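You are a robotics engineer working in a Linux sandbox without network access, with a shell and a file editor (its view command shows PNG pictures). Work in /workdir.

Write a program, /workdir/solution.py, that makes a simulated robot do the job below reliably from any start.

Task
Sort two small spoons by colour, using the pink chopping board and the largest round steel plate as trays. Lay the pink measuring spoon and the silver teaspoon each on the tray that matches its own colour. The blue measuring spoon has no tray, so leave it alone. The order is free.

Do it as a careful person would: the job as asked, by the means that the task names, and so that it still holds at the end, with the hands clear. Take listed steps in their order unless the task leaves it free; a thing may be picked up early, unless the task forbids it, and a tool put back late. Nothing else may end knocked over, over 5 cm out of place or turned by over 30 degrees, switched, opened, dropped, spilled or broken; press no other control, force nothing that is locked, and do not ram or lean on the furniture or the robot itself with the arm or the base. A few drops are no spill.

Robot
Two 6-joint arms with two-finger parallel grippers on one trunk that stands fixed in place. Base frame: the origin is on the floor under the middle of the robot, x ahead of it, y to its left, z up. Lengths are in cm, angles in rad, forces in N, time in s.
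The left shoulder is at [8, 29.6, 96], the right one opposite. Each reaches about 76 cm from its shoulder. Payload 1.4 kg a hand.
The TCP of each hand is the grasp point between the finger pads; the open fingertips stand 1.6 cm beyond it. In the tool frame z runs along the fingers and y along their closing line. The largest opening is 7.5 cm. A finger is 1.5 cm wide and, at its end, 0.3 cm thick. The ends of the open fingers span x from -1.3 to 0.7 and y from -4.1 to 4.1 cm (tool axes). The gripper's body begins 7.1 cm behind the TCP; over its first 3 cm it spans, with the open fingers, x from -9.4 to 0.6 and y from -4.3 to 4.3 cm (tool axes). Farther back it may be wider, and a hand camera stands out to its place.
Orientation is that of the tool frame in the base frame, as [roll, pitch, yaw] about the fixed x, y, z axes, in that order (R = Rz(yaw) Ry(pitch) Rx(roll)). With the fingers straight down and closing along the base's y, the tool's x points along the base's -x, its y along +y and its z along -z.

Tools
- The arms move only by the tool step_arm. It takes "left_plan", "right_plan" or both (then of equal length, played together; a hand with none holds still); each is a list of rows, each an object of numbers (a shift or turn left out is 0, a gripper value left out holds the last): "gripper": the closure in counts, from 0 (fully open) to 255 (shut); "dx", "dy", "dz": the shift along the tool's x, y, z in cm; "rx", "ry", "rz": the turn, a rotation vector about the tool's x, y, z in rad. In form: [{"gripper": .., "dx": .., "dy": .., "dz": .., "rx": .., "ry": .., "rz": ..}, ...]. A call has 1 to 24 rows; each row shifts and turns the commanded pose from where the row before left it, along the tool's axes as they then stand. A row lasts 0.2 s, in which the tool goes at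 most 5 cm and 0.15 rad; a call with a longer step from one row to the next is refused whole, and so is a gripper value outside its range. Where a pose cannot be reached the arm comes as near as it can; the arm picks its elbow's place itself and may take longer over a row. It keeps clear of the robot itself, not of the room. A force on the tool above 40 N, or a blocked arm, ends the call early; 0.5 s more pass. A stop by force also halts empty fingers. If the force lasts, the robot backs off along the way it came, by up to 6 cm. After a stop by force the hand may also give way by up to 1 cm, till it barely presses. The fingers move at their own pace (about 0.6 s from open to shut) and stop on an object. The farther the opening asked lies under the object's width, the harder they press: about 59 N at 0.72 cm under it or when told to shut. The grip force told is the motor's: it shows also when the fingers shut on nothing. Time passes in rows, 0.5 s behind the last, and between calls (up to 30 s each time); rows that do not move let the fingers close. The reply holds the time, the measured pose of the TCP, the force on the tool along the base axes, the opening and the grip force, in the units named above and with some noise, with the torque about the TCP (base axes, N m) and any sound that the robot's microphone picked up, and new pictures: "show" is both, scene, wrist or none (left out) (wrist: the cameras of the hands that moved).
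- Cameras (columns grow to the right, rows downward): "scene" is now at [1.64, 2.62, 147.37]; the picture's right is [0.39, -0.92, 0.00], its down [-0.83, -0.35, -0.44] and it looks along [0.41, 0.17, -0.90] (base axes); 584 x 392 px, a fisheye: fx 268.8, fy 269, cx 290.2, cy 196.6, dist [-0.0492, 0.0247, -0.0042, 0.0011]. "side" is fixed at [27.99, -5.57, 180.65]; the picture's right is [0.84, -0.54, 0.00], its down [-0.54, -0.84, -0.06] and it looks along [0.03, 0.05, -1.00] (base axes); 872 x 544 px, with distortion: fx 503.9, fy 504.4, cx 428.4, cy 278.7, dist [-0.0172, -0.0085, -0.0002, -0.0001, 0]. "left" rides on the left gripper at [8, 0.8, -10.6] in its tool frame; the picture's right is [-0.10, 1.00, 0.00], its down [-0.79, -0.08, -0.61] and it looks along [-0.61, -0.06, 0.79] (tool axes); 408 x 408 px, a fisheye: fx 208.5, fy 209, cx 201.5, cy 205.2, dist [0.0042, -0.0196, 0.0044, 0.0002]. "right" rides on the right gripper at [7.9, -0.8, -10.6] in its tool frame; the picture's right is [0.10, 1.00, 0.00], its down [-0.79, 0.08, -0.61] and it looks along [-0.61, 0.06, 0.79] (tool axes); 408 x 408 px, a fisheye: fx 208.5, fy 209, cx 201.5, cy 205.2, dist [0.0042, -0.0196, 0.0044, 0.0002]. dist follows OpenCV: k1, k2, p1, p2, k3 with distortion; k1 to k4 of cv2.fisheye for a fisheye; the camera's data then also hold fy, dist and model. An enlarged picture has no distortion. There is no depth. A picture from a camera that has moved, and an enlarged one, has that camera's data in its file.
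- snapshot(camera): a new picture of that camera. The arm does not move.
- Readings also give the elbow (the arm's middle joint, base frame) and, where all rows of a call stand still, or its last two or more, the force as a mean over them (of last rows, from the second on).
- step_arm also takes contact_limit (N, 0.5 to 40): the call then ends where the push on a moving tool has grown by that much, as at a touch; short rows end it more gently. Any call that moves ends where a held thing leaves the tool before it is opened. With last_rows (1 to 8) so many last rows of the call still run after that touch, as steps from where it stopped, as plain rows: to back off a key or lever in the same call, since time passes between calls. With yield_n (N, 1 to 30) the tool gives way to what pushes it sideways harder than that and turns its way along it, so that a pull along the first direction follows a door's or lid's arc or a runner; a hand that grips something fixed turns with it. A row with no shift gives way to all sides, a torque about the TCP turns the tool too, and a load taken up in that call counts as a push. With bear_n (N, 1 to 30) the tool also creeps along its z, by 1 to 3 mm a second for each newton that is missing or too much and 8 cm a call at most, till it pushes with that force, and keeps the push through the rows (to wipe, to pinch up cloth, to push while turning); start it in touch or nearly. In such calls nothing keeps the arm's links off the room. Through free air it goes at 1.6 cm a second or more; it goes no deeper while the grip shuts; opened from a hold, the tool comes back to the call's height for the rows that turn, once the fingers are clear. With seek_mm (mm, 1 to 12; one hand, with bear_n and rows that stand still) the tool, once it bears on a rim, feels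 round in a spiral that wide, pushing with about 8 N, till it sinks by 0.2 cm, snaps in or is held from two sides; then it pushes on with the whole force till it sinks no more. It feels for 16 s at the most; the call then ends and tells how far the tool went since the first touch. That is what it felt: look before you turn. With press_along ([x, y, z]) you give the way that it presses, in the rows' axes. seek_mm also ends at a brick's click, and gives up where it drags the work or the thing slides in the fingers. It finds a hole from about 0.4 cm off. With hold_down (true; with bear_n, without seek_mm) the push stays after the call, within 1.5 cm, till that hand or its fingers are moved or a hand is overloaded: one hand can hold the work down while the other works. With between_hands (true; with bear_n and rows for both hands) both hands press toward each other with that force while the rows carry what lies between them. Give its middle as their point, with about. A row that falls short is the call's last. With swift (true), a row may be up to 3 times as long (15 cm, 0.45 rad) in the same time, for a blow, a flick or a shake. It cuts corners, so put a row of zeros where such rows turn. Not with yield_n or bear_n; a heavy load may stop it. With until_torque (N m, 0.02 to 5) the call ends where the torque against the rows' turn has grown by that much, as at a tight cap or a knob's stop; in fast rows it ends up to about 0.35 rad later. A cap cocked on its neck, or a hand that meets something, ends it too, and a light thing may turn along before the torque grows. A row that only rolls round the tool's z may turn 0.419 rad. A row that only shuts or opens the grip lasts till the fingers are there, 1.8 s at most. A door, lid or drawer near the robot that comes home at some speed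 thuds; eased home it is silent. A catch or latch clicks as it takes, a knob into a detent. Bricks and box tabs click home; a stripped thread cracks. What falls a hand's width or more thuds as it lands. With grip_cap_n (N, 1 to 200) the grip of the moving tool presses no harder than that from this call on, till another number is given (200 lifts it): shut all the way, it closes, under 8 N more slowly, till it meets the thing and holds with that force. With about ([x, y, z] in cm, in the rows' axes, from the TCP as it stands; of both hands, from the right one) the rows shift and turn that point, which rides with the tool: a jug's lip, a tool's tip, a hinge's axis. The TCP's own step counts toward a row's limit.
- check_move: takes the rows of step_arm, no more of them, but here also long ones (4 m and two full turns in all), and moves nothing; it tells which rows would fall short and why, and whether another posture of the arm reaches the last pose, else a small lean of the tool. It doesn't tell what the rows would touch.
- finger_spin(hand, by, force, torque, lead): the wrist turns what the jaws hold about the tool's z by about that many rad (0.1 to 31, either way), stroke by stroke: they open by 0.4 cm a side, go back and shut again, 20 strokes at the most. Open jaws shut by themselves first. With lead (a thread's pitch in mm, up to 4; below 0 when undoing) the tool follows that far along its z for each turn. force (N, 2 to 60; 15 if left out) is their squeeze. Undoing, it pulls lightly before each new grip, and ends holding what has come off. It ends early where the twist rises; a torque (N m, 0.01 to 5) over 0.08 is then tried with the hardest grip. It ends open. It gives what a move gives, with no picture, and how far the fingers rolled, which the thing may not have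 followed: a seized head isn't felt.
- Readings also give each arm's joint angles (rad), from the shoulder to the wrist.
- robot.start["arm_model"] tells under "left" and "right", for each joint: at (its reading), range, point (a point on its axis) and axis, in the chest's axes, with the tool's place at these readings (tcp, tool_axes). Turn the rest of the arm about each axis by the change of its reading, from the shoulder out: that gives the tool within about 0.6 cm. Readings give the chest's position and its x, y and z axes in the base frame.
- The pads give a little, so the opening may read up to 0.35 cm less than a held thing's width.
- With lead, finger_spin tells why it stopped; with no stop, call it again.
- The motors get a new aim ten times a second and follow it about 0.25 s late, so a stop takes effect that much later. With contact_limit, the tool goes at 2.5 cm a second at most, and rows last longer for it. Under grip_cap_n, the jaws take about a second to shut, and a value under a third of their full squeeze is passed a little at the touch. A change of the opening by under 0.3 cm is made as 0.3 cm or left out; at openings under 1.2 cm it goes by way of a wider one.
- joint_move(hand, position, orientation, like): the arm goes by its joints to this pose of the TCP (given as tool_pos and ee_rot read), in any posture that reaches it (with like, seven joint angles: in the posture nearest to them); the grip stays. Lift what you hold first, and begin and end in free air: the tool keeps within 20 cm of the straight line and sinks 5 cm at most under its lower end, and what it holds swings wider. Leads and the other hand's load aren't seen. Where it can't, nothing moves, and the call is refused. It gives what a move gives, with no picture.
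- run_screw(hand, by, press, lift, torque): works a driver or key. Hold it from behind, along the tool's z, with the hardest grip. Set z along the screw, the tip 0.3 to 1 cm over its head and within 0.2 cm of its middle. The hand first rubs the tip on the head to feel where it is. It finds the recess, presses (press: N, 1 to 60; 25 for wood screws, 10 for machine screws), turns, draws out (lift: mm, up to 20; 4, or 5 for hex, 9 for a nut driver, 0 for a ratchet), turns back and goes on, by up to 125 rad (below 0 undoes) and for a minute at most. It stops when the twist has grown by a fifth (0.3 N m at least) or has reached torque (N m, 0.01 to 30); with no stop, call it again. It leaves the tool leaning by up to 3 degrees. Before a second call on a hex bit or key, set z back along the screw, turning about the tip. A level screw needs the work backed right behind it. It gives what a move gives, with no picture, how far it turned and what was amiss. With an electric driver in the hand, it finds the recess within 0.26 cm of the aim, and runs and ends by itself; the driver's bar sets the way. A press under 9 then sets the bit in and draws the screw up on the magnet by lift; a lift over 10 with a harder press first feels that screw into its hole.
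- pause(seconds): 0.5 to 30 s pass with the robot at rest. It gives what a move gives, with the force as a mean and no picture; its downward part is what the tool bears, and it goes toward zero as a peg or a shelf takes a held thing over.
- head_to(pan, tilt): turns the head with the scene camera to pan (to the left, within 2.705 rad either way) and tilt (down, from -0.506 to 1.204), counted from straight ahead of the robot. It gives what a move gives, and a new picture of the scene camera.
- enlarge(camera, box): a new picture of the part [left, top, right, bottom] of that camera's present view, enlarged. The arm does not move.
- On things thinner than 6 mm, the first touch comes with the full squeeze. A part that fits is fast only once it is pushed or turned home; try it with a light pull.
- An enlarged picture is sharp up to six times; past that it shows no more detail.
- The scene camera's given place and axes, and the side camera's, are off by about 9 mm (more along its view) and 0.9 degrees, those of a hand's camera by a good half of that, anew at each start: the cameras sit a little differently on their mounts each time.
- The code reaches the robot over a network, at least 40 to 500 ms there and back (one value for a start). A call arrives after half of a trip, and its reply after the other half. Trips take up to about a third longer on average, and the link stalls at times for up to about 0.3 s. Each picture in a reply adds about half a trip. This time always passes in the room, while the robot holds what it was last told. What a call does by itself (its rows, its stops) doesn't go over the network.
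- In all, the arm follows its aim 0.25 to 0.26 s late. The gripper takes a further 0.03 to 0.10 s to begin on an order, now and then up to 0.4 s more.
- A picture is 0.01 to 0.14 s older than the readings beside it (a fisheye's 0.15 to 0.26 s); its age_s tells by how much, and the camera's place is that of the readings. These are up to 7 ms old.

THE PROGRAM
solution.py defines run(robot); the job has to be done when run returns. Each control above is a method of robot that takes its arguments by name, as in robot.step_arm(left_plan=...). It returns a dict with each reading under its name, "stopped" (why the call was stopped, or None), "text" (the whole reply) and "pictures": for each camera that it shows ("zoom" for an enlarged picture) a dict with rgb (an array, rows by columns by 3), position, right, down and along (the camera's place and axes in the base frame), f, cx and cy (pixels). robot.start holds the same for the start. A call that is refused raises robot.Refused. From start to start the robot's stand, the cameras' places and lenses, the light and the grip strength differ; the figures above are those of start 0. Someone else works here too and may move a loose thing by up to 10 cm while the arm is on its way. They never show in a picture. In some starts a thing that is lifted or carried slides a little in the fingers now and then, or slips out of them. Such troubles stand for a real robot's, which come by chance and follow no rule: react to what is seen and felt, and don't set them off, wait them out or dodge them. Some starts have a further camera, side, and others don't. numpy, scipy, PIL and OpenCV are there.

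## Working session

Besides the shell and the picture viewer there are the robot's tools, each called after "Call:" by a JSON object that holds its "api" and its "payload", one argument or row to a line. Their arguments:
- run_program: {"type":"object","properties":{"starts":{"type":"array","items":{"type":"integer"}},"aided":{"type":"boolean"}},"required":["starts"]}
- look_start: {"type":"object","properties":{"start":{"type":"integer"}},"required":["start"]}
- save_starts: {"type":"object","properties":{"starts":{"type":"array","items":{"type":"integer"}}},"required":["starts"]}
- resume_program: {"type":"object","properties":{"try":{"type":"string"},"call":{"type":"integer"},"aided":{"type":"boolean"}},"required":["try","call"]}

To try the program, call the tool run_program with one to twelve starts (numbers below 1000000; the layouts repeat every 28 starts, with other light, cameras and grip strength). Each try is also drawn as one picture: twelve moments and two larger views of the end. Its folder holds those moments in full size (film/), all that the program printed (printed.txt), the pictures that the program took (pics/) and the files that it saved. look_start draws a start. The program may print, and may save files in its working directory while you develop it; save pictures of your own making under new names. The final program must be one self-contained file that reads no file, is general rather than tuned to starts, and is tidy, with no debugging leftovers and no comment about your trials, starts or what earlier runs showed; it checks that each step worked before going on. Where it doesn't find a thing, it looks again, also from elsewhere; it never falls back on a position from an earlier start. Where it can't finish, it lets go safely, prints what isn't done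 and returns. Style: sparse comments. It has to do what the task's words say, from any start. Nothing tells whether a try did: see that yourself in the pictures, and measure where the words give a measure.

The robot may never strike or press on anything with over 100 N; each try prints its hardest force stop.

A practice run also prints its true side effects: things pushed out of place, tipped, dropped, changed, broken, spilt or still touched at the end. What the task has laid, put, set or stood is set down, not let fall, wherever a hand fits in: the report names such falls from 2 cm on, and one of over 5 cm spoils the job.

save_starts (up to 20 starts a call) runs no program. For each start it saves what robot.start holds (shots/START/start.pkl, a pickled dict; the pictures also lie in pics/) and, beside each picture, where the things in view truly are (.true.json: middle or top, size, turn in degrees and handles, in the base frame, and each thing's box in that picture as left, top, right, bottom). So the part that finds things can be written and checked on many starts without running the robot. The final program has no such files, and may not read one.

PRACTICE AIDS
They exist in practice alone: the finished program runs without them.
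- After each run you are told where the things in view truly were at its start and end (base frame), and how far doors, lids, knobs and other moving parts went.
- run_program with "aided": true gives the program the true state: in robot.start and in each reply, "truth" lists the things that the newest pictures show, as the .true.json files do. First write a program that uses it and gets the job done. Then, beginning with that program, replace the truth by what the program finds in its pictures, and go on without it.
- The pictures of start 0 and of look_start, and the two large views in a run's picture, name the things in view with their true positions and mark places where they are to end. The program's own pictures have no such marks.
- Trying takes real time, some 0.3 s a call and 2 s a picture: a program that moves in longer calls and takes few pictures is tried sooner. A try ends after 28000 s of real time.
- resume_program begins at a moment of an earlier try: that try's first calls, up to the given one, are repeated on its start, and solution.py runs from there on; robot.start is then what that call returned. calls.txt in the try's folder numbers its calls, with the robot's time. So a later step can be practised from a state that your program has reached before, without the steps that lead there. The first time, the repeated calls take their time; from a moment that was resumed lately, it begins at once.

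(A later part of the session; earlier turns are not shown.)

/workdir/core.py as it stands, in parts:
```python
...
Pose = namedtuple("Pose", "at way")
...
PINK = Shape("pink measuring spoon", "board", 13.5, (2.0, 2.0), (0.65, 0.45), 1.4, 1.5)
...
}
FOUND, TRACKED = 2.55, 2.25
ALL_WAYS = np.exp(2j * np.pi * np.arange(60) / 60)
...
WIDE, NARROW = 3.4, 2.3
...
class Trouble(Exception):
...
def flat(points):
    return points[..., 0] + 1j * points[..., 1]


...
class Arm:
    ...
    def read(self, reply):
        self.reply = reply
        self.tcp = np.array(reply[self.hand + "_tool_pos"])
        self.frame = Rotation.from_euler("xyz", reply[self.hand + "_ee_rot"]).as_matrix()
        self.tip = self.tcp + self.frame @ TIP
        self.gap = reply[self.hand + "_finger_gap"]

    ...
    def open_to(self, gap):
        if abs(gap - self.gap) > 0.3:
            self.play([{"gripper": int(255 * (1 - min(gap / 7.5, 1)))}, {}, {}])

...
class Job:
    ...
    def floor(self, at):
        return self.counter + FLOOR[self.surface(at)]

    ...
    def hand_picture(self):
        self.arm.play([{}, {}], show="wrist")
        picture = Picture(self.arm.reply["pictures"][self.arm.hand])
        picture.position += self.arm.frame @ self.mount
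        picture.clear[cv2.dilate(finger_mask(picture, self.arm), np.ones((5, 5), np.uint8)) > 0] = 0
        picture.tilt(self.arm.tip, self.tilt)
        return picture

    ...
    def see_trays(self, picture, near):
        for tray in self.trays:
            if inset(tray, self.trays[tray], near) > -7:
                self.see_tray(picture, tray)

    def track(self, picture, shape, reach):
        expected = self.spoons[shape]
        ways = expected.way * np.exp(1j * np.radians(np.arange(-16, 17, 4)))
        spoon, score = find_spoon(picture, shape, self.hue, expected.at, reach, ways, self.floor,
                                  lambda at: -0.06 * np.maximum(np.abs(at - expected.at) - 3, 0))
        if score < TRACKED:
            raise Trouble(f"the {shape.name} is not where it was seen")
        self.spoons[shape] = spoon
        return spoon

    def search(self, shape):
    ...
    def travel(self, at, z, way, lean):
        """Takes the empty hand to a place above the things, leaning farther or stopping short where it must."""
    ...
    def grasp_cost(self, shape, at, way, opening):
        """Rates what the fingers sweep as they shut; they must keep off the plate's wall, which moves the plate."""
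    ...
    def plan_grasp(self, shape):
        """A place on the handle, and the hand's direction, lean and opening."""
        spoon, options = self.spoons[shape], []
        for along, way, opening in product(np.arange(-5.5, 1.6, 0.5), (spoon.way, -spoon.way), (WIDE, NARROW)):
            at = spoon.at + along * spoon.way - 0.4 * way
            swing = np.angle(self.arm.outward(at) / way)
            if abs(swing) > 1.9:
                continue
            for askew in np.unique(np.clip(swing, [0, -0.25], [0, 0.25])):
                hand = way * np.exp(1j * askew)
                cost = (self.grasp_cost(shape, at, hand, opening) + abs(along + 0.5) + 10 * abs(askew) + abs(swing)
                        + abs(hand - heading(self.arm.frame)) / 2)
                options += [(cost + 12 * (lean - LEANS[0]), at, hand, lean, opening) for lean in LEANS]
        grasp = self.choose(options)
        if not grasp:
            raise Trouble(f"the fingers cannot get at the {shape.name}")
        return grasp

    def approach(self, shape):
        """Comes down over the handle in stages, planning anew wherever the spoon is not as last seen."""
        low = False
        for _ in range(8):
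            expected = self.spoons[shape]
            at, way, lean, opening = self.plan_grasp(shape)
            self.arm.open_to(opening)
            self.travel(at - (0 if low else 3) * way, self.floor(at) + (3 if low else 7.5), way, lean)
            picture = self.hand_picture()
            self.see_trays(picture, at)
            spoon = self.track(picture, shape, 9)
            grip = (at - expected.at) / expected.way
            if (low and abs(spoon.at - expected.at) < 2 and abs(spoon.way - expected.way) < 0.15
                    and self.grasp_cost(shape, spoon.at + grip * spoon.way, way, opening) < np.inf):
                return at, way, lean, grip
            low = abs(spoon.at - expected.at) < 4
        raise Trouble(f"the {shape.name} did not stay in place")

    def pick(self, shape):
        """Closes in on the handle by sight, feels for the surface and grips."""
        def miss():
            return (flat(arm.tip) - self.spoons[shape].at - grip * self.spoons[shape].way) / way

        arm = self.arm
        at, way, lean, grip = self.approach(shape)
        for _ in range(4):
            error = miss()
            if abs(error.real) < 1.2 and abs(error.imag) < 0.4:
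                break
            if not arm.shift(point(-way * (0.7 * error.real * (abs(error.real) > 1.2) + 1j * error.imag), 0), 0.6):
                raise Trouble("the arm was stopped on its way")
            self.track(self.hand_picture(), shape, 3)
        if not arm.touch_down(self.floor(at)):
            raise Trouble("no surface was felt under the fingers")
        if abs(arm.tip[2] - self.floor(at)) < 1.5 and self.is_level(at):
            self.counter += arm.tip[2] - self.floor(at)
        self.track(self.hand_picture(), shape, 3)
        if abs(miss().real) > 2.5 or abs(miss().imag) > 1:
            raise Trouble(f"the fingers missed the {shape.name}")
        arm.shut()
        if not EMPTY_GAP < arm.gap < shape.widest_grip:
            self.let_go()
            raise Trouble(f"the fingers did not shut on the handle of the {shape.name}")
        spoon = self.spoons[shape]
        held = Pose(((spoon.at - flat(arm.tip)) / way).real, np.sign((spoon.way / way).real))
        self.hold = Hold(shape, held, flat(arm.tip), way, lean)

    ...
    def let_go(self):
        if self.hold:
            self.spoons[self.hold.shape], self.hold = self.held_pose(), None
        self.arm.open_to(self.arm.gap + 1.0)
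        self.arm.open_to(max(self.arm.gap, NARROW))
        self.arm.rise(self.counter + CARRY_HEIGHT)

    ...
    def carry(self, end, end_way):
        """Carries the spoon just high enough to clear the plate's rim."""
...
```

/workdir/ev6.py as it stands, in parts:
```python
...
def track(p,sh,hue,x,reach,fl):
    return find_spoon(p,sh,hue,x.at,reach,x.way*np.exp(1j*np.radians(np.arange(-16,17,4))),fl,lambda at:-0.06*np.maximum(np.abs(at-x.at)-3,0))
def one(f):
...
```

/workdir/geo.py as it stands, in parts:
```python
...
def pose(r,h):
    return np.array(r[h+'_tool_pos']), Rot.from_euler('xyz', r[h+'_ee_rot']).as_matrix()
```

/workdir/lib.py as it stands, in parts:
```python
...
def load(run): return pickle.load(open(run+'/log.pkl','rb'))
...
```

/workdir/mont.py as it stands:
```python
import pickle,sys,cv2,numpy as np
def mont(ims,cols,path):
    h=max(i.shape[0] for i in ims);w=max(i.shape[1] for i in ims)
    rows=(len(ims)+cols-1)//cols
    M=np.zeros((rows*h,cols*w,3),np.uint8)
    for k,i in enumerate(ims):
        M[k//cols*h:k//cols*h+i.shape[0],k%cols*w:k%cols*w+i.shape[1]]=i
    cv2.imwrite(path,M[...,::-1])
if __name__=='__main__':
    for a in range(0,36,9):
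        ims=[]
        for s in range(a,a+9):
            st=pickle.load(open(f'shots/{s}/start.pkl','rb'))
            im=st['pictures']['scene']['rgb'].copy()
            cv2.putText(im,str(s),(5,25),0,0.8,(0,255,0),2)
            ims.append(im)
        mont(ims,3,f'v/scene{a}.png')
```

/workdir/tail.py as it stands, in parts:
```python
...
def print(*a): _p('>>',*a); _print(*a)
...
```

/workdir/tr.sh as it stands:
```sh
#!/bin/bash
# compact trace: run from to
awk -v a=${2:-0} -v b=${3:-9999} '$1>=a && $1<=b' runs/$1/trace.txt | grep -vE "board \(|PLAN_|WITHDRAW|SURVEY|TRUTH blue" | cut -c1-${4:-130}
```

```bash
cd /workdir && sed -n 335,655p core.py
```

```text
    """Fine detail tells steel from its soft reflections: it runs in lines on the handle and speckles the bowl."""
    rgb = picture.rgb.astype(np.float32)
    fine = view.redraw(cv2.GaussianBlur(rgb, None, 0.6) - cv2.GaussianBlur(rgb, None, 1.5))
    slope = (cv2.Sobel(fine, -1, 1, 0) + 1j * cv2.Sobel(fine, -1, 0, 1)) / 8
    energy = ndimage.gaussian_filter((np.abs(slope) ** 2).mean(2), 1)
    seen = view.seen * (view.sharpness > 0.13)
    open_view = seen * view.redraw(cv2.erode(picture.clear, np.ones((5, 5), np.uint8)))
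    grain = np.percentile(np.append(energy[open_view > 0], 0), 30)
    gain = open_view / (energy + 1 + 6 * grain)
    lines, detail = gain * ndimage.gaussian_filter((slope ** 2).mean(2), 1), gain * energy
    red, green, blue = np.moveaxis(view.rgb.astype(np.float32), 2, 0)
    pink = ramp(np.minimum(red, blue) - green, 3, 25) * ramp(blueing(view.rgb) - hue, 0.05, 0.14) * ramp(red, 80, 130)
    return {"lines": lines, "detail": detail, "pink": seen * pink, "hidden": 1 - open_view,
            "speckle": 2 * (ndimage.gaussian_filter(detail, 4) - np.abs(ndimage.gaussian_filter(lines, 4))),
            "board": seen * ramp(redness(view.rgb), 0.2, 0.32) * (1 - pink)}


def spoon_stencil(shape):
    """For each layer, weighted points on and round the spoon; weights for lines hold the direction expected."""
    (sides, across), (lip, outward) = outline(shape)
    end, middle = -shape.length / 2, shape.length / 2 - shape.bowl[0]
    regions = {"core": sides.real + 0.4j * sides.imag, "sides": sides, "beside": sides + 0.8 * across,
               "tail": end + np.array([0, 0.3 + 0.2j, 0.3 - 0.2j, 0.6]),
               "behind": (end - np.array([[0.8], [1.4], [2.0]]) + np.array([-0.3j, 0, 0.3j])).ravel(),
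               "bowl": middle + np.r_[0.7 * (lip - middle), 0.3 * (lip[::2] - middle)],
               "lip": lip, "around": lip + 0.9 * outward}
    for layer, cues in CUES[shape.name].items():
        weights = []
        for region, weight in cues.items():
            if layer == "lines":
                weight = weight * (outward if region == "lip" else 1j) ** 2
            weights.append(weight * np.ones(len(regions[region])) / len(regions[region]))
        yield layer, np.concatenate([regions[region] for region in cues]), np.concatenate(weights)


def fit_spoon(view, terms, shape, pose):
    """Moves both ends of the stencil to fit. Seen from close by, a raised spoon looks longer than it is."""
    grid = (np.arange(-1, 2) + 1j * np.arange(-1, 2)[:, None]).ravel()
    moves = np.stack(np.meshgrid(grid, grid), -1).reshape(-1, 2) * pose.way
    ends = pose.at + pose.way * shape.length * np.array([-0.5, 0.5])
    for step in (0.8, 0.5, 0.5, 0.25, 0.25, 0.12, 0.06):
        options = ends + step * moves
        span = (options[:, 1:] - options[:, :1]) / shape.length
        way, stretch = span / np.abs(span), np.abs(span[:, 0])
        scores = -8 * (np.maximum(0.92 - stretch, 0) + np.maximum(stretch - 1.04 - 2.5 / view.depth, 0))
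        for layer, points, weights in terms:
            values = view.sample(layer, options.mean(1, keepdims=True) + span * points.real + 1j * way * points.imag)
            scores += (values * np.conj(weights * way ** 2 if np.iscomplexobj(layer) else weights)).real.sum(1)
        ends = options[np.argmax(scores)]
    return ends, scores.max()


def find_spoon(picture, shape, hue, near, reach, ways, floor_at, prior):
    """The best pose within `reach`, in one of the directions `ways`, and its score."""
    z = floor_at(near) + shape.rise / 2
    view = TopView(picture, near, reach + shape.length / 2 + 4, z)
    layers = spoon_layers(view, picture, hue)
    fine, coarse = ([(ndimage.gaussian_filter(layers[name], blur), *rest) for name, *rest in spoon_stencil(shape)]
                    for blur in (0.8, 1.6))
    fits = []
    for pose, _ in view.peaks(coarse, ways, 6, lambda at: prior(at) - 9 * (np.abs(at - near) > reach)):
        ends, score = fit_spoon(view, fine, shape, pose)
        rays = point(ends, z) - picture.position
        tail, head = on_level(picture.position, rays / np.linalg.norm(rays, axis=1, keepdims=True),
                              floor_at(ends.mean()) + np.array([0.25, shape.rise]))
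        way = (head - tail) / abs(head - tail)
        at = np.average([tail + way * shape.length / 2, head - way * shape.length / 2],
                        weights=view.sample(view.sharpness, ends) ** 2 + 1e-6)
        fits.append((Pose(at, way), score + prior(at)))
    return max(fits, key=lambda fit: fit[1])


# The fingers in the hand camera

def finger_mask(picture, arm):
    mask = np.zeros(picture.clear.shape, np.uint8)
    for side in (-1, 1):
        for part in FINGER:
            corners = (np.array(part) + [0, arm.gap / 2, 0]) * [1, side, 1]
            pixels = picture.project(arm.tcp + corners @ arm.frame.T)
            cv2.fillConvexPoly(mask, cv2.convexHull(np.round(pixels * 16).astype(np.int32)), 1, shift=4)
    return mask


def mount_error(picture, arm):
    """The shift of the camera, in tool axes, that puts the fingertips where they show against the board."""
    column, row = np.round(picture.project(arm.tip)).astype(int)
    pattern = finger_mask(picture, arm)[row - 12:row + 22, column - 45:column + 45].astype(np.float32)
    red = picture.rgb[row - 36:row + 46, column - 69:column + 69, 0]
    dark = 1 - ramp(red / np.percentile(red, 65), 0.45, 0.8)
    _, score, _, place = cv2.minMaxLoc(cv2.matchTemplate(dark, pattern, cv2.TM_CCOEFF_NORMED))
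    if score < 0.7:
        return None
    shift = (24 - np.array(place)) / picture.focal * np.linalg.norm(arm.tip - picture.position)
    return arm.frame.T @ (shift @ picture.axes[:2])


# The arm

class Arm:
    """Moves the fingertips; `aim` is their commanded pose, `tip` and `frame` the measured one."""

    def __init__(self, robot, hand):
        self.robot, self.hand = robot, hand
        model = robot.start["arm_model"][hand]
        chest, origin = np.array(robot.start["chest axes"]), np.array(robot.start["chest position"])
        joints = [i for i, (low, high) in enumerate(model["range"]) if high > low]
        self.home = np.array(model["at"])[joints]
        self.limits = np.array(model["range"])[joints].T + [[0.06], [-0.06]]
        self.limits[0, 2] = LEAST_BEND
        self.pivots = np.array(model["point"])[joints] @ chest + origin
        self.axes = np.array(model["axis"])[joints] @ chest
        self.home_frame = (np.array(model["tool_axes"]) @ chest).T
        self.home_tip = np.array(model["tcp"]) @ chest + origin + self.home_frame @ TIP
        self.read(robot.start)
        self.aim = self.tip, self.frame

    def read(self, reply):
        self.reply = reply
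        self.tcp = np.array(reply[self.hand + "_tool_pos"])
        self.frame = Rotation.from_euler("xyz", reply[self.hand + "_ee_rot"]).as_matrix()
        self.tip = self.tcp + self.frame @ TIP
        self.gap = reply[self.hand + "_finger_gap"]

    def bend(self, tip, frame):
        """The elbow's angle at a pose, or 0 if it is out of reach."""
        angles = self.home
        for _ in range(30):
            rotation, shift, axes, pivots = np.eye(3), np.zeros(3), [], []
            for axis, pivot, angle in zip(self.axes, self.pivots, angles - self.home):
                axes.append(rotation @ axis)
                pivots.append(rotation @ pivot + shift)
                rotation = rotation @ turn(axis * angle)
                shift = pivots[-1] - rotation @ pivot
            place = rotation @ self.home_tip + shift
            error = np.r_[tip - place, 10 * cv2.Rodrigues(frame @ (rotation @ self.home_frame).T)[0].ravel()]
            if np.linalg.norm(error) < 0.1:
                return angles[2]
            jacobian = np.c_[np.cross(axes, place - np.array(pivots)), 10 * np.array(axes)].T
            step = np.linalg.solve(jacobian.T @ jacobian + 0.5 * np.eye(len(angles)), jacobian.T @ error)
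            angles = np.clip(angles + step / max(1, 2 * np.abs(step).max()), *self.limits)
        return 0.0

    def outward(self, at):
        offset = at - flat(self.pivots[0])
        return offset / abs(offset)

    def spin_to(self, frame):
        """The turn from the aim to a frame, by the way round that keeps the wrist within its range."""
        spin = turn_of(self.aim[1].T @ frame)
        size = np.linalg.norm(spin)
        if size > 2 and (heading(self.aim[1] @ turn(spin / 2)) / self.outward(flat(self.tip))).real < 0:
            return spin * (1 - 2 * np.pi / size)
        return spin

    def play(self, rows, **options):
        for first in range(0, len(rows), 24):
            self.read(self.robot.step_arm(**{self.hand + "_plan": rows[first:first + 24]}, **options))
            if self.reply["stopped"] or "out of reach" in self.reply["text"]:
                self.aim = self.tip, self.frame
                return False
        return True

    def move(self, tip, frame=None, step=3.0):
        """A straight line, `step` cm a row; tells whether it ran to its end."""
        start, last_frame = self.aim
        frame = last_frame if frame is None else frame
        spin = self.spin_to(frame)
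        count = int(max(np.linalg.norm(tip - start) / step, np.linalg.norm(spin) / 0.1)) + 1
        rows = []
        for _ in range(count):
            shift = last_frame.T @ (tip - start) / count + TIP - turn(spin / count) @ TIP
            rows.append(dict(zip(("dx", "dy", "dz", "rx", "ry", "rz"), map(float, np.r_[shift, spin / count]))))
            last_frame = last_frame @ turn(spin / count)
        self.aim = tip, frame
        return self.play(rows)

    def shift(self, by, step=3.0):
        return self.move(self.aim[0] + by, step=step)

    def rise(self, z):
        for _ in range(3):
            if self.tip[2] > z - 0.4 or not self.shift((z - self.tip[2]) * UP, 1.0):
                break
        return self.tip[2] > z - 1.0

    def touch_down(self, floor):
        """Sinks in small steps till the fingertips stop following, then takes the pressure off."""
        stalls = 0
        while self.aim[0][2] > floor - 5 and self.tip[2] > floor - 2.2:
            before = self.tip[2]
            if not self.shift(-0.4 * UP, 0.3):
                return False
            stalls = stalls + 1 if before - self.tip[2] < 0.1 else 0
            if stalls >= (2 if self.tip[2] < floor + 1 else 3 if self.tip[2] < floor + 1.8 else 5):
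                contact = self.tip[2]
                eased = self.shift(0.4 * stalls * UP, 0.5)
                return eased and (self.tip[2] < contact + 0.2 or self.shift((contact - self.tip[2] - 0.2) * UP, 0.3))
        return False

    def open_to(self, gap):
        if abs(gap - self.gap) > 0.3:
            self.play([{"gripper": int(255 * (1 - min(gap / 7.5, 1)))}, {}, {}])

    def shut(self):
        return self.play([{"gripper": 255}] + [{}] * 6, grip_cap_n=GRIP_FORCE)

    def park(self):
        side = 1 if self.hand == "left" else -1
        if self.tip[2] < 97 and self.bend(point(flat(self.tip), 98), self.aim[1]):
            self.move(point(flat(self.tip), 98))
        return self.move(np.array([24.0, 44.0 * side, 98.0]), hand_frame(np.exp(0.3j * side), 0.25), 4.0)


# The job

class Job:
    def __init__(self, robot):
        self.robot = robot
        self.arm = Arm(robot, "left")
        self.trays, self.spoons = {}, {}
        self.counter = self.hue = None
        self.mount, self.tilt = np.zeros(3), np.zeros(3)
        self.hold = None

    def surface(self, at):
        if board_inset(self.trays["board"], at) > 0:
            return "board"
        return "plate" if abs(at - self.trays["plate"].at) < PLATE_RADIUS else "counter"

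    def floor(self, at):
        return self.counter + FLOOR[self.surface(at)]

    def is_level(self, at):
        return max(inset(tray, pose, at) for tray, pose in self.trays.items()) > 2

    def is_placed(self, shape):
        """Whether a spoon lies wholly on its tray and clear of the other."""
        rim = self.spoons[shape].at + self.spoons[shape].way * rim_of(shape)
        return (inset(shape.tray, self.trays[shape.tray], rim).min() > 0
                and np.abs(rim[:, None] - self.others(shape)).min() > 0.8)

    def prior(self, shape, at):
        """Other cutlery lies about, so places far from the trays and from the last sighting count less."""
        distance = -np.max([inset(tray, pose, at) for tray, pose in self.trays.items()], 0)
        if shape in self.spoons:
            distance = np.minimum(distance, np.abs(at - self.spoons[shape].at) - 8)
        return -0.18 * np.maximum(distance - 2, 0)

    # Looking

    def head_picture(self):
        """An enlarged picture of both trays, the height of the counter in it and the trays' poses."""
        for pan, tilt in ((0.1, 1.0), (0.5, 0.9), (-0.4, 0.9), (0.1, 0.7), (0.1, 1.2)):
            wide = Picture(self.robot.head_to(pan=pan, tilt=tilt)["pictures"]["scene"])
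            found = find_whole_board(wide)
            plate = found and find_plate(wide, found[0].at, 45, found[1] - FLOOR["board"])
            if not plate:
                continue
            middle = (found[0].at + plate.at) / 2
            ring = middle + (abs(plate.at - middle) + 21) * np.exp(2j * np.pi * np.arange(24) / 24)
            pixels = wide.project(point(ring, found[1]))
            box = np.clip([pixels.min(0), pixels.max(0)], 0, wide.clear.shape[::-1]).ravel()
            picture = Picture(self.robot.enlarge(camera="scene", box=[int(v) for v in box])["pictures"]["zoom"])
            found = find_whole_board(picture)
            plate = found and find_plate(picture, plate.at, 14, found[1] - FLOOR["board"])
            if plate:
                return picture, found[1] - FLOOR["board"], {"board": found[0], "plate": plate}
        raise Trouble("the board and the plate were not both found")

    def survey(self):
        """Tells, for each spoon that the head camera sees, whether it lies on its tray."""
        picture, counter, self.trays = self.head_picture()
        if self.hue is None:
            self.counter = counter
        middle, seen = np.mean([tray.at for tray in self.trays.values()]), []
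        for shape in SPOONS:
            spoon, score = find_spoon(picture, shape, board_hue(picture), middle, 30, ALL_WAYS,
                                      lambda at: counter + FLOOR[self.surface(at)], lambda at: self.prior(shape, at))
            if score > FOUND:
                self.spoons[shape] = spoon
                seen.append(shape)
        return {shape: self.is_placed(shape) for shape in seen}

    def hand_picture(self):
        self.arm.play([{}, {}], show="wrist")
        picture = Picture(self.arm.reply["pictures"][self.arm.hand])
        picture.position += self.arm.frame @ self.mount
        picture.clear[cv2.dilate(finger_mask(picture, self.arm), np.ones((5, 5), np.uint8)) > 0] = 0
        picture.tilt(self.arm.tip, self.tilt)
        return picture

    def calibrate(self):
        """Learns the hand camera's mounting from the fingertips, and the hand's tilt and height from the board."""
        self.arm.open_to(WIDE)
        for aside in (3, -4, 0, 7, -7):
            board, top = self.trays["board"], self.counter + FLOOR["board"]
            way = board.way * np.sign((board.way / self.arm.outward(board.at)).real)
            self.travel(board.at - way * (11 + 1j * aside), top + 9, way, LEANS[0])
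            mount = mount_error(self.hand_picture(), self.arm)
            if mount is not None:
                self.mount += mount
            picture = self.hand_picture()
            self.see_tray(picture, "board")
            fit = fit_board(picture, board_rays(picture), self.trays["board"], top, self.arm.tip, [6, 0.2, 0.2])
            if fit:
                self.trays["board"], self.counter = fit[0], fit[1] - FLOOR["board"]
                self.tilt += fit[2]
                if mount is not None:
                    self.hue = board_hue(picture)
                    return
        raise Trouble("the hand camera could not be calibrated on the board")

    def see_tray(self, picture, tray):
        if tray == "board":
            pose = find_board(picture, self.trays[tray], self.counter + FLOOR[tray])
        else:
            pose = find_plate(picture, self.trays[tray].at, 13, self.counter)
        if pose:
            self.trays[tray] = pose
        return bool(pose)
```

```bash
cd /workdir && cp core.py core_v4.py && python - <<'E'
s=open('core.py').read()
def rep(a,b):
    global s
    assert s.count(a)==1,(s.count(a),a)
    s=s.replace(a,b)
rep("FOUND, TRACKED = 2.55, 2.25","FOUND, TRACKED = 2.55, 1.8")
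rep("-0.06 * np.maximum(np.abs(at - expected.at) - 3, 0))","-0.1 * np.maximum(np.abs(at - expected.at) - 2.5, 0))")
rep("for step in (0.8, 0.5, 0.5, 0.25, 0.25, 0.12, 0.06):","for step in (0.8, 0.8, 0.5, 0.5, 0.25, 0.25, 0.12, 0.06):")
rep("1.04 - 2.5 / view.depth","1.04 - 4 / view.depth")
open('core.py','w').write(s)
s=open('ev6.py').read()
s=s.replace("-0.06*np.maximum(np.abs(at-x.at)-3,0)","-0.1*np.maximum(np.abs(at-x.at)-2.5,0)")
open('ev6.py','w').write(s)
E
cat lib.py | head -30; time python ev6.py hf 2>&1 | tail -70
```

```text
import pickle,sys,time,glob
import numpy as np,cv2
import core
from core import *
from mont import mont
np.set_printoptions(precision=2,suppress=True,linewidth=200)
def P(d):
    p=Picture.__new__(Picture);p.__dict__.update(d);return p
def T(e,k):
    t=e['truth'][k];return Pose(complex(*t['centre'][:2]),np.exp(1j*np.radians(t['yaw'])))
def err(p,t):
    if not p:return 'None'
    d=(p.at-t.at)/t.way;return '(%.1f %.1f %.0f)'%(d.real,d.imag,np.degrees(np.angle(p.way/t.way)))
def load(run): return pickle.load(open(run+'/log.pkl','rb'))
def label(im,s): cv2.putText(im,s,(4,16),0,0.5,(0,255,0),1,cv2.LINE_AA);return im
008_start2 21 ('pink', 'high') 4.36 (1.3-1.4j) -1 lat nan false 2.03 (4.4 -1.6 6)
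009_start11 27 ('tea', 'low') 2.24 (1-0.3j) 0 lat nan false 1.85 (17.1 -6.3 -6)
009_start11 59 ('tea', 'low') 3.90 (1.2-0.2j) 1 lat nan false 2.22 (4.4 -0.2 1)
009_start11 65 ('tea', 'low') 3.81 (1.2-0.2j) 0 lat nan false 2.06 (4.4 -0.0 3)
009_start11 90 ('tea', 'low') 3.86 (1.2-0.2j) 1 lat nan false 2.32 (4.6 -0.2 2)
009_start2 94 ('pink', 'high') 4.16 (1.4-1.5j) -1 lat 0.17 false 2.50 (4.4 -1.6 6)
009_start3 130 ('pink', 'high') 3.58 (1.3+0.3j) -3 lat nan false 2.35 (4.5 0.2 2)
009_start3 136 ('pink', 'low') 4.23 (0.9+0.2j) -3 lat 0.11 false 2.59 (4.9 0.2 6)
010_start11 25 ('tea', 'low') 2.28 (0.6-0j) 2 lat 0.02 false 2.21 (16.6 5.7 8)
010_start16 44 ('tea', 'low') 4.17 (0.5+0.3j) -6 lat 0.03 false 2.12 (1.2 -13.5 -1)
010_start16 47 ('tea', 'low') 4.69 (0.3+0.5j) -5 lat 0.02 false 2.16 (1.2 -13.1 -0)
010_start17 253 ('tea', 'high') 3.67 (-0.5+0.2j) 0 lat -0.02 false 1.80 (4.5 -14.2 9)
010_start17 409 ('tea', 'high') 4.06 (-0.5+0.4j) -1 lat -0.04 false 1.85 (3.0 -14.1 10)
010_start19 70 ('tea', 'high') 4.73 (0.4-0.3j) 0 lat -0.10 false 1.84 (21.7 -2.1 -2)
010_start19 73 ('tea', 'low') 4.90 (0.4-0.3j) 0 lat -0.07 false 2.26 (21.3 0.7 3)
010_start21 29 ('tea', 'low') 2.94 (0.3+0.2j) 3 lat -0.05 false 2.09 (18.1 -5.6 -6)
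010_start21 177 ('tea', 'low') 4.42 (-0.1-0.2j) 0 lat -0.05 false 1.95 (1.8 -18.8 5)
010_start21 256 ('tea', 'high') 3.23 (-0.1-0.2j) 2 lat nan false 2.01 (-3.5 -12.5 -21)
010_start21 264 ('tea', 'high') 3.24 (-0.1-0.1j) 1 lat nan false 1.81 (-3.3 -12.7 -25)
011_start17 158 ('tea', 'high') 3.77 (-0.6+0.2j) -2 lat nan false 1.84 (5.7 -9.5 7)
011_start17 205 ('tea', 'low') 3.08 (-0.5+0.6j) -3 lat nan false 1.82 (0.6 -8.9 -13)
011_start17 217 ('tea', 'down') 2.67 (-0.5+0.5j) -4 lat nan false 2.49 (0.3 -8.4 -12)
011_start21 72 ('tea', 'low') 3.20 (1.1-0.5j) 3 lat nan false 1.96 (-1.1 -7.2 -15)
011_start21 118 ('tea', 'low') 3.54 (0.8-0.1j) 5 lat nan false 1.95 (2.3 -10.0 9)
011_start21 120 ('tea', 'low') 3.62 (0.8-0.1j) 4 lat nan false 2.05 (2.2 -9.9 9)
011_start21 162 ('tea', 'low') 3.92 (0.9-0j) 3 lat nan false 2.07 (2.1 -9.9 9)
011_start21 209 ('tea', 'low') 3.34 (0.1-0.4j) 1 lat nan false 2.07 (0.9 -10.5 -11)
011_start21 220 ('tea', 'low') 3.31 (0.2-0.3j) 2 lat nan false 2.20 (1.2 -10.4 -13)
011_start21 246 ('tea', 'high') 2.92 (-0.4-0.1j) 3 lat nan false 1.86 (1.0 -10.0 -14)
011_start21 248 ('tea', 'low') 2.94 (-0.1-0.4j) 2 lat nan false 1.89 (1.3 -10.0 -13)
011_start21 327 ('tea', 'high') 3.68 (-0-0.3j) 1 lat nan false 1.82 (6.0 22.3 24)
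011_start21 330 ('tea', 'low') 3.84 (0.3-0.4j) 1 lat nan false 1.90 (6.5 22.1 22)
011_start22 392 ('pink', 'high') 2.66 (0.6-0.3j) -14 lat nan false 0.97 (-2.1 -12.1 37)
011_start22 398 ('pink', 'low') 2.44 (0.6-1.2j) 11 lat nan false 1.91 (4.2 -1.2 7)
011_start24 322 ('pink', 'low') 2.57 (0.8-0.3j) 0 lat nan false 1.85 (5.3 -1.4 -14)
011_start24 369 ('pink', 'low') 2.90 (-0.7-0.5j) -8 lat 0.22 false 2.19 (4.9 -0.9 -13)
011_start25 35 ('tea', 'low') 4.22 (0.3-0.5j) 6 lat 0.01 false 2.27 (4.5 -0.2 5)
011_start25 99 ('tea', 'low') 3.38 (0.5-0.4j) 6 lat nan false 1.98 (12.8 0.8 1)
011_start25 346 ('pink', 'high') 4.00 (1.1-1.1j) 2 lat 0.10 false 2.46 (4.5 -1.1 10)
011_start26 454 ('pink', 'down') 2.45 (2.2-0.1j) -18 lat nan false -1.00 
011_start27 152 ('tea', 'low') 4.20 (-0.4-0.2j) 4 lat nan false 2.33 (10.6 -1.7 -8)
012_start30 229 ('tea', 'low') 3.41 (1-0.7j) 0 lat nan false 2.17 (1.9 -12.1 5)
012_start30 232 ('tea', 'low') 3.58 (0.9-0.8j) 0 lat nan false 2.01 (2.2 -9.6 19)
012_start30 254 ('tea', 'down') 3.39 (0.7-0.4j) 3 lat nan false 1.98 (0.1 6.3 37)
012_start30 512 ('pink', 'low') 4.31 (-0.4-1.5j) -4 lat 0.16 false 1.80 (9.7 1.1 32)
012_start31 196 ('tea', 'down') 2.34 0.1j -2 lat nan false 2.20 (4.2 0.0 -1)
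012_start32 91 ('tea', 'low') 3.00 (0.3+0.2j) -2 lat nan false 1.93 (3.4 -14.7 20)
012_start32 237 ('tea', 'low') 3.38 (-0.6-0j) -1 lat nan false 1.82 (8.4 3.3 23)
013_start14 88 ('tea', 'high') 1.87 (2.1-0.1j) -11 lat nan false 1.38 (-5.1 -15.7 -1)
013_start23 273 ('tea', 'high') 1.71 (0.7-0.1j) 0 lat nan false 1.32 (-1.2 -14.1 35)
013_start23 287 ('tea', 'high') 1.49 (0.2+0.3j) -4 lat nan false 1.69 (-2.0 -14.1 39)
013_start23 292 ('tea', 'high') 1.35 (0.5+0.2j) -3 lat nan false 0.83 (2.0 16.7 20)
013_start23 320 ('pink', 'high') 3.29 (0.7+0.3j) -5 lat nan false 2.18 (4.1 -0.1 -13)
013_start23 364 ('pink', 'high') 3.53 (-0.2+0.6j) -4 lat nan false 1.96 (5.8 -0.5 -19)
013_start23 367 ('pink', 'low') 3.95 (-0.4+0.8j) -3 lat nan false 1.96 (5.8 -0.3 -16)
013_start25 258 ('pink', 'high') 3.93 (1-1.3j) 3 lat nan false 2.49 (4.7 -1.1 11)
013_start25 344 ('pink', 'high') 3.95 (0.7-1.4j) 4 lat nan false 2.43 (4.0 -1.2 11)
013_start25 347 ('pink', 'low') 4.48 (0.2-1.8j) 2 lat nan false 1.98 (2.8 -4.0 37)
013_start33 131 ('tea', 'low') 3.82 (1.5-0.1j) -3 lat nan false 1.88 (-2.1 10.3 -24)
013_start33 133 ('tea', 'low') 3.37 (1.5+0.1j) -1 lat nan false 1.83 (-1.6 10.0 -28)
('pink', 'down') 109 score [2.45 3.04 4.01] along [-1.16 -0.8  -0.1   1.22  2.99] deg [-18.36  -2.77   5.72] false [-1. -1.] lat [-0.23  0.03  0.2 ] 0.1s
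('pink', 'high') 115 score [2.66 3.32 4.03] along [-1.36 -0.68  0.16  1.09  1.45] deg [-13.97  -2.65   4.83] false [1.59 2.5 ] lat [-0.24  0.01  0.28] 0.2s
('pink', 'low') 144 score [2.44 3.46 4.24] along [-1.32 -0.74  0.09  0.92  2.02] deg [-8.32 -2.79 11.2 ] false [1.43 2.59] lat [-0.12  0.03  0.22] 0.2s
('tea', 'down') 148 score [2.24 2.63 3.85] along [-0.82 -0.52 -0.01  1.36  2.6 ] deg [-7.05 -0.37  8.08] false [1.18 2.49] lat [-0.08 -0.    0.12] 0.2s
('tea', 'high') 179 score [1.35 2.4  3.81] along [-0.91 -0.49  0.18  1.24  2.06] deg [-11.06  -0.75   6.72] false [1.66 2.01] lat [-0.15 -0.03  0.04] 0.2s
('tea', 'low') 229 score [2.24 2.61 3.81] along [-2.46 -0.69  0.18  1.28  1.85] deg [-6.51 -0.75  6.85] false [1.88 2.33] lat [-0.15 -0.01  0.08] 0.2s
real	5m42.250s
user	10m53.984s
sys	0m20.608s
```

```bash
cd /workdir && cat an32.py; python an32.py 013_start23:273,287,292 013_start14:88; ./tr.sh 013_start23 255 300 | grep -v '#' | head -50
```

```text
from lib import *
from ev2 import setup
args=sys.argv[1:];sys.argv=['x','h']
from ev6 import track
ims=[]
for a in args:
    run,ts=a.split(':');L=pickle.load(open('data/'+run+'.pkl','rb'))
    for t in ts.split(','):
        k='pink' if t[-1]=='p' else 'tea';t=float(t.rstrip('p'))
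        e=min((e for e in L if e['k']==k),key=lambda e:abs(e['t']-t));p,sh,fl,prior=setup(e);tr=T(e,k);o=Pose(*e['out'][0])
        c,s=track(p,sh,e['hue'],tr,5,fl)
        im=cv2.resize(p.rgb[:320,44:364],None,fx=1.5,fy=1.5,interpolation=cv2.INTER_CUBIC)
        for pose,col in((o,(0,0,255)),(c,(0,255,0))):
            x=np.linspace(-sh.length/2,sh.length/2,20)
            for q in p.project(point(pose.at+pose.way*x,fl(c.at)+np.linspace(.25,sh.rise,20))):cv2.circle(im,(int((q[0]-44)*1.5),int(q[1]*1.5)),1,col,-1)
        ims.append(label(im,'%s %.0f %.2f %s %s'%(run[9:],e['t'],s,err(c,tr),e['truth'][k]['tilt'])))
mont(ims,4,'v/b.png')
 268.4 board~ (59.9 16.6 134) err(0.1 0.6 179) 0.2s
 268.4 plate (36.2 -2.0 0) err(-0.2 1.3 45) 0.1s
 268.4 spoon tea hand (44.1 4.2 14) 2.12 err(0.6 -0.0 -3) 1.9s
 273.1 board~ (60.1 16.8 134) err(0.1 0.9 179) 0.3s
 273.1 plate (35.8 -2.1 0) err(-0.3 1.0 45) 0.2s
 273.1 spoon tea hand (44.2 4.1 17) 1.71 err(0.7 -0.1 -0) 1.7s
 277.3 plate (36.5 -1.7 0) err(-0.1 1.7 45) 0.2s
 277.3 spoon tea hand (41.2 3.6 9) 1.17 err(-2.3 0.3 -8) 1.7s
 282.1 plate (36.3 -2.0 0) err(-0.0 1.4 45) 0.2s
 282.1 spoon tea hand (25.9 -3.3 -68) 1.37 err(-18.9 -1.9 -85) 1.8s
 287.3 board~ (59.9 16.8 134) err(-0.1 0.7 179) 0.2s
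 287.3 plate (35.9 -1.8 0) err(-0.5 1.2 45) 0.1s
 287.3 spoon tea hand (40.3 8.9 153) 1.62 err(-1.6 5.6 136) 1.8s
 292.2 board~ (60.1 17.6 137) err(-0.5 1.4 -178) 0.5s
 292.2 plate (35.8 -2.0 0) err(-0.4 1.0 45) 0.3s
 292.2 spoon tea hand (43.9 4.3 15) 1.34 err(0.5 0.2 -2) 2.6s
 297.8 board~ (58.7 17.2 134) err(-1.2 0.1 179) 0.2s
 297.8 spoon tea hand (72.6 16.8 -131) 0.77 err(31.6 3.7 -148) 1.0s
```

View /workdir/v/b.png

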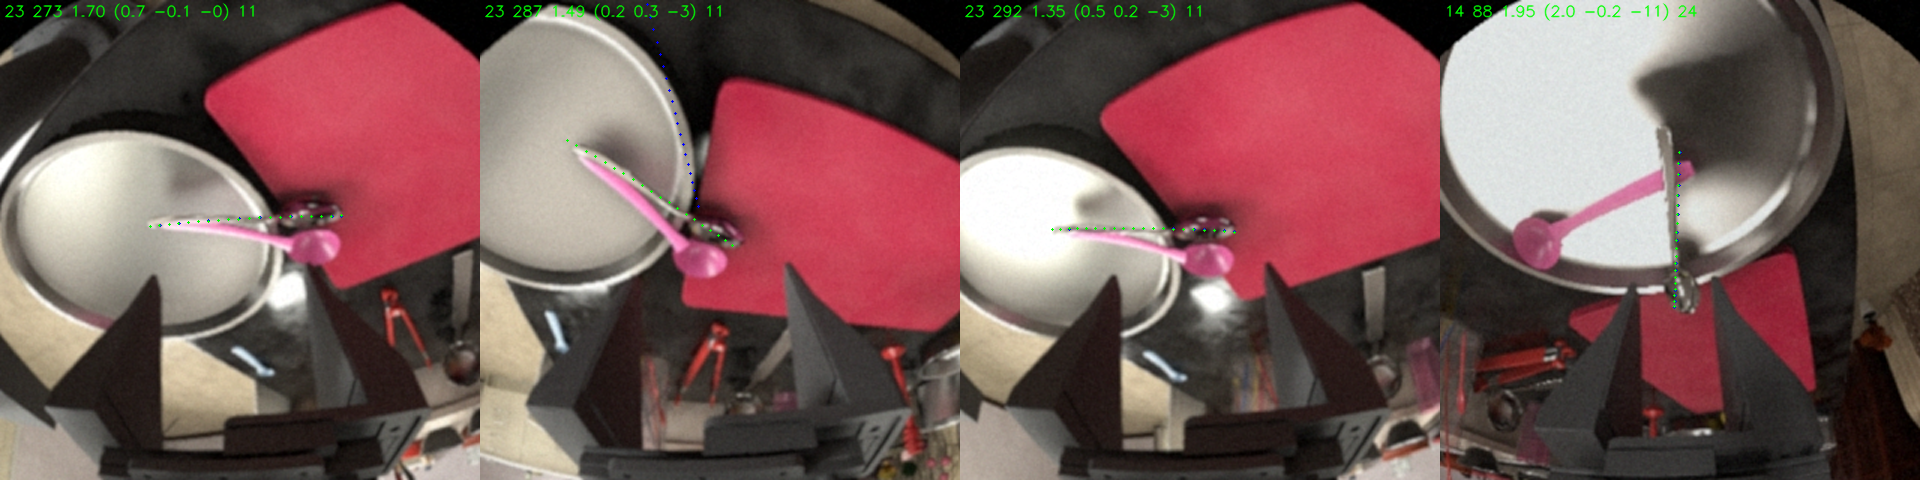

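```bash
cd /workdir && python - <<'E'
s=open('core.py').read()
def rep(a,b):
    global s
    assert s.count(a)==1,(s.count(a),a)
    s=s.replace(a,b)
rep("FOUND, TRACKED = 2.55, 1.8","FOUND, TRACKED = 2.55, 2.0")
rep("-0.1 * np.maximum(np.abs(at - expected.at) - 2.5, 0))","-0.08 * np.maximum(np.abs(at - expected.at) - 2.5, 0))")
rep("""    def track(self, picture, shape, reach):
        expected = self.spoons[shape]
        ways = expected.way * np.exp(1j * np.radians(np.arange(-16, 17, 4)))
""","""    def track(self, shape, reach):
        \"\"\"Finds a spoon again near its last pose.\"\"\"
        picture, expected = self.hand_picture(), self.spoons[shape]
        if reach > 5:
            self.see_trays(picture, flat(self.arm.tip))
        ways = expected.way * np.exp(1j * np.radians(np.arange(-16, 17, 4)))
""") if 0 else None
rep("""        if score < TRACKED:
            raise Trouble(f"the {shape.name} is not where it was seen")
        self.spoons[shape] = spoon
        return spoon
""","""        if score > TRACKED:
            self.spoons[shape] = spoon
        return score > TRACKED
""")
rep("""        low = False
        for _ in range(8):
            expected = self.spoons[shape]
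            at, way, lean, opening = self.plan_grasp(shape)
            self.arm.open_to(opening)
            self.travel(at - (0 if low else 3) * way, self.floor(at) + (3 if low else 7.5), way, lean)
            picture = self.hand_picture()
            self.see_trays(picture, at)
            spoon = self.track(picture, shape, 9)
            grip = (at - expected.at) / expected.way
""","""        low, views = False, [(3, 7.5), (-1, 5.5), (6, 5.5)]
        for _ in range(10):
            expected = self.spoons[shape]
            at, way, lean, opening = self.plan_grasp(shape)
            back, height = (0, 3) if low else views[0]
            self.arm.open_to(opening)
            self.travel(at - back * way, self.floor(at) + height, way, lean)
            picture = self.hand_picture()
            self.see_trays(picture, at)
            if not self.track(picture, shape, 9):
                low, views = False, views[1:]
                if not views:
                    break
                continue
            spoon, grip = self.spoons[shape], (at - expected.at) / expected.way
""")
rep("""raise Trouble(f"the {shape.name} did not stay in place")""","""raise Trouble(f"the {shape.name} is not where it was seen")""")
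rep("""        def miss():
            return (flat(arm.tip) - self.spoons[shape].at - grip * self.spoons[shape].way) / way
""","""        def miss():
            return (flat(arm.tip) - self.spoons[shape].at - grip * self.spoons[shape].way) / way

        def look():
            if not self.track(self.hand_picture(), shape, 3):
                raise Trouble(f"the {shape.name} is not seen between the fingers")
""")
assert s.count("self.track(self.hand_picture(), shape, 3)\n")==2
s=s.replace("self.track(self.hand_picture(), shape, 3)\n","look()\n")
rep("np.arange(-5.5, 1.6, 0.5)","np.arange(-6, 2.1, 0.5)")
rep("""            for askew in np.unique(np.clip(swing, [0, -0.25], [0, 0.25])):""","""            for askew in (0, -0.25, 0.25, -0.5, 0.5):""")
rep("""        if self.hold:
            self.carry(self.hold.taken_at, self.hold.way)
""","""        if self.hold:
            if abs(flat(arm.tip) - self.hold.taken_at) > 2:
                self.carry(self.hold.taken_at, self.hold.way)
""")
open('core.py','w').write(s)
E
grep -n "def plan_grasp" -A20 core.py; ./tr.sh 013_start33 0 9999 | grep -v '#' | tail -30
```

```text
733:    def plan_grasp(self, shape):
734-        """A place on the handle, and the hand's direction, lean and opening."""
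735-        spoon, options = self.spoons[shape], []
736-        for along, way, opening in product(np.arange(-6, 2.1, 0.5), (spoon.way, -spoon.way), (WIDE, NARROW)):
737-            at = spoon.at + along * spoon.way - 0.4 * way
738-            swing = np.angle(self.arm.outward(at) / way)
739-            if abs(swing) > 1.9:
740-                continue
741-            for askew in (0, -0.25, 0.25, -0.5, 0.5):
742-                hand = way * np.exp(1j * askew)
743-                cost = (self.grasp_cost(shape, at, hand, opening) + abs(along + 0.5) + 10 * abs(askew) + abs(swing)
744-                        + abs(hand - heading(self.arm.frame)) / 2)
745-                options += [(cost + 12 * (lean - LEANS[0]), at, hand, lean, opening) for lean in LEANS]
746-        grasp = self.choose(options)
747-        if not grasp:
748-            raise Trouble(f"the fingers cannot get at the {shape.name}")
749-        return grasp
750-
751-    def approach(self, shape):
752-        """Comes down over the handle in stages, planning anew wherever the spoon is not as last seen."""
753-        low, views = False, [(3, 7.5), (-1, 5.5), (6, 5.5)]
 341.4   plan (47.6+5.1j) -2.0 [18.] (2.3,) 0.0s
 353.5 board~ (60.1 16.3 133) err(0.4 0.5 178) 0.3s
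 353.5 plate (36.2 -2.5 0) err(-1.0 1.0 50) 0.1s
 353.5 track pink hand (45.5 5.3 -5) 4.15 err(0.3 0.5 -2) 0.2s
 353.5 >> Looking again: the fingers cannot get at the pink measuring spoon.
 358.1 plate (35.9 -3.7 0) err(-0.3 -0.0 50) 0.8s
 358.1 plate (36.3 -3.5 0) err(-0.2 0.4 50) 0.2s
 358.1 spoon tea zoom (33.1 -4.1 -36) 3.95 err(-0.0 0.1 2) 4.1s
 358.1 spoon pink zoom (46.5 5.2 -2) 3.88 err(1.3 0.4 1) 2.8s
 358.1 PICK pink measuring spoon
 358.1   plan (47.6+5.1j) -2.0 [18.] (2.3,) 0.0s
 370.1 board~ (59.9 16.1 133) err(0.4 0.3 178) 0.2s
 370.1 plate (36.2 -2.3 0) err(-1.2 1.1 50) 0.1s
 370.1 track pink hand (45.9 5.3 -5) 4.12 err(0.7 0.5 -2) 0.2s
 370.1 >> Looking again: the fingers cannot get at the pink measuring spoon.
 374.7 plate (35.9 -3.7 0) err(-0.3 -0.0 50) 0.5s
 374.7 plate (36.3 -3.5 0) err(-0.2 0.4 50) 0.1s
 374.7 spoon tea zoom (33.1 -4.1 -36) 3.94 err(-0.0 0.1 2) 3.8s
 374.7 spoon pink zoom (46.5 5.2 -2) 3.87 err(1.3 0.4 1) 3.7s
 374.7 PICK pink measuring spoon
 374.7   plan (47.6+5.1j) -2.0 [18.] (2.3,) 0.0s
 386.7 board~ (59.9 16.1 133) err(0.4 0.3 178) 0.2s
 386.7 plate (36.2 -2.5 0) err(-1.0 1.0 50) 0.1s
 386.7 track pink hand (45.8 5.2 -6) 4.17 err(0.6 0.5 -3) 0.2s
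 386.7 >> Looking again: the fingers cannot get at the pink measuring spoon.
 391.3 plate (35.9 -3.7 0) err(-0.3 -0.0 50) 0.7s
 391.3 plate (36.3 -3.5 0) err(-0.2 0.4 50) 0.1s
 391.3 spoon tea zoom (33.1 -4.1 -36) 3.93 err(-0.1 0.1 2) 3.6s
 391.3 spoon pink zoom (46.5 5.2 -2) 3.87 err(1.3 0.4 1) 2.7s
 399.3 >> Not done: the pink measuring spoon is not seen on the board.
```

```bash
cd /workdir && cat > pg.py <<'E'
from lib import *
class R: pass
r=R();r.start=pickle.load(open('shots/1/start.pkl','rb'))
J=Job(r);J.counter=76.
J.trays={'board':Pose(59.9+16.1j,np.exp(1j*np.radians(135))),'plate':Pose(36.2-2.5j,1)}
J.spoons={PINK:Pose(45.8+5.2j,np.exp(1j*np.radians(-6)))}
t=time.time();g=J.plan_grasp(PINK);print(g[0],np.degrees(np.angle(g[1])),g[2:],time.time()-t)
u=np.exp(1j*np.radians(38))
for rad in (7,8,9,10,11,12,13,14,15,16):
    row=''
    for a in range(0,360,15):
        J.spoons={PINK:Pose(J.trays['plate'].at+rad*u,u*np.exp(1j*np.radians(a)))}
        try:
            g=J.plan_grasp(PINK);d=np.angle((g[1]/J.spoons[PINK].way)**2)/2;row+=' %d'%round(abs(d)/.25)
        except Trouble:row+=' X'
    print('%2d'%rad,row)
E
python pg.py
```

```text
Traceback (most recent call last):
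  File "/workdir/pg.py", line 7, in <module>
    t=time.time();g=J.plan_grasp(PINK);print(g[0],np.degrees(np.angle(g[1])),g[2:],time.time()-t)
                    ~~~~~~~~~~~~^^^^^^
  File "/workdir/core.py", line 748, in plan_grasp
    raise Trouble(f"the fingers cannot get at the {shape.name}")
core.Trouble: the fingers cannot get at the pink measuring spoon
```

```bash
cd /workdir && python - <<'E'
s=open('pg.py').read().replace("t=time.time();g=J.plan_grasp(PINK);print(g[0],np.degrees(np.angle(g[1])),g[2:],time.time()-t)\n","""sp=J.spoons[PINK]
for al in np.arange(-6,2.6,.5):
    print(al,'r %.1f'%abs(sp.at+al*sp.way-J.trays['plate'].at),[ '%.1f'%J.grasp_cost(PINK,sp.at+al*sp.way-.4*sp.way,sp.way*np.exp(1j*k),NARROW) for k in (-.5,-.25,0,.25,.5)])
""")
open('pg.py','w').write(s)
E
python pg.py
```

```text
-6.0 r 9.1 ['inf', 'inf', 'inf', 'inf', 'inf']
-5.5 r 9.2 ['inf', 'inf', 'inf', 'inf', 'inf']
-5.0 r 9.4 ['inf', 'inf', 'inf', 'inf', 'inf']
-4.5 r 9.6 ['inf', 'inf', 'inf', 'inf', 'inf']
-4.0 r 9.9 ['inf', 'inf', 'inf', 'inf', 'inf']
-3.5 r 10.1 ['inf', 'inf', 'inf', 'inf', 'inf']
-3.0 r 10.4 ['inf', 'inf', 'inf', 'inf', 'inf']
-2.5 r 10.7 ['inf', 'inf', 'inf', 'inf', 'inf']
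-2.0 r 11.0 ['inf', 'inf', 'inf', 'inf', 'inf']
-1.5 r 11.3 ['inf', 'inf', 'inf', 'inf', 'inf']
-1.0 r 11.6 ['inf', 'inf', 'inf', 'inf', 'inf']
-0.5 r 12.0 ['inf', 'inf', 'inf', 'inf', 'inf']
0.0 r 12.3 ['inf', 'inf', 'inf', 'inf', 'inf']
0.5 r 12.7 ['inf', 'inf', 'inf', 'inf', 'inf']
1.0 r 13.0 ['inf', 'inf', 'inf', 'inf', 'inf']
1.5 r 13.4 ['inf', 'inf', 'inf', 'inf', 'inf']
2.0 r 13.8 ['inf', 'inf', 'inf', 'inf', 'inf']
2.5 r 14.2 ['inf', 'inf', 'inf', '6.7', '5.3']
 7  0 0 0 0 0 0 0 0 0 0 0 0 0 0 0 0 0 0 0 0 0 0 0 0
 8  0 0 0 0 0 0 0 0 0 0 0 0 0 0 0 0 0 0 0 0 0 0 0 0
 9  0 0 0 0 0 0 X 0 0 0 0 0 0 0 0 0 0 0 X 0 0 0 0 0
10  0 0 0 0 0 X X X 2 0 0 0 0 0 0 0 X X X X 0 0 0 0
11  0 0 0 0 X X X X 0 0 0 0 0 0 0 0 0 X X X X 0 0 0
12  0 0 0 X X X X 0 0 0 0 0 0 0 0 0 0 0 X X X 1 0 0
13  0 0 0 2 X X 2 0 0 0 0 0 0 0 0 0 0 0 1 X 2 0 0 0
14  0 0 0 0 0 0 0 0 0 0 0 0 0 0 0 0 0 0 0 0 0 0 0 0
15  0 0 0 0 0 0 0 0 0 0 0 0 0 0 0 0 0 0 0 0 0 0 0 0
16  0 0 0 0 0 0 0 0 0 0 0 0 0 0 0 0 0 0 0 0 0 0 0 0
```

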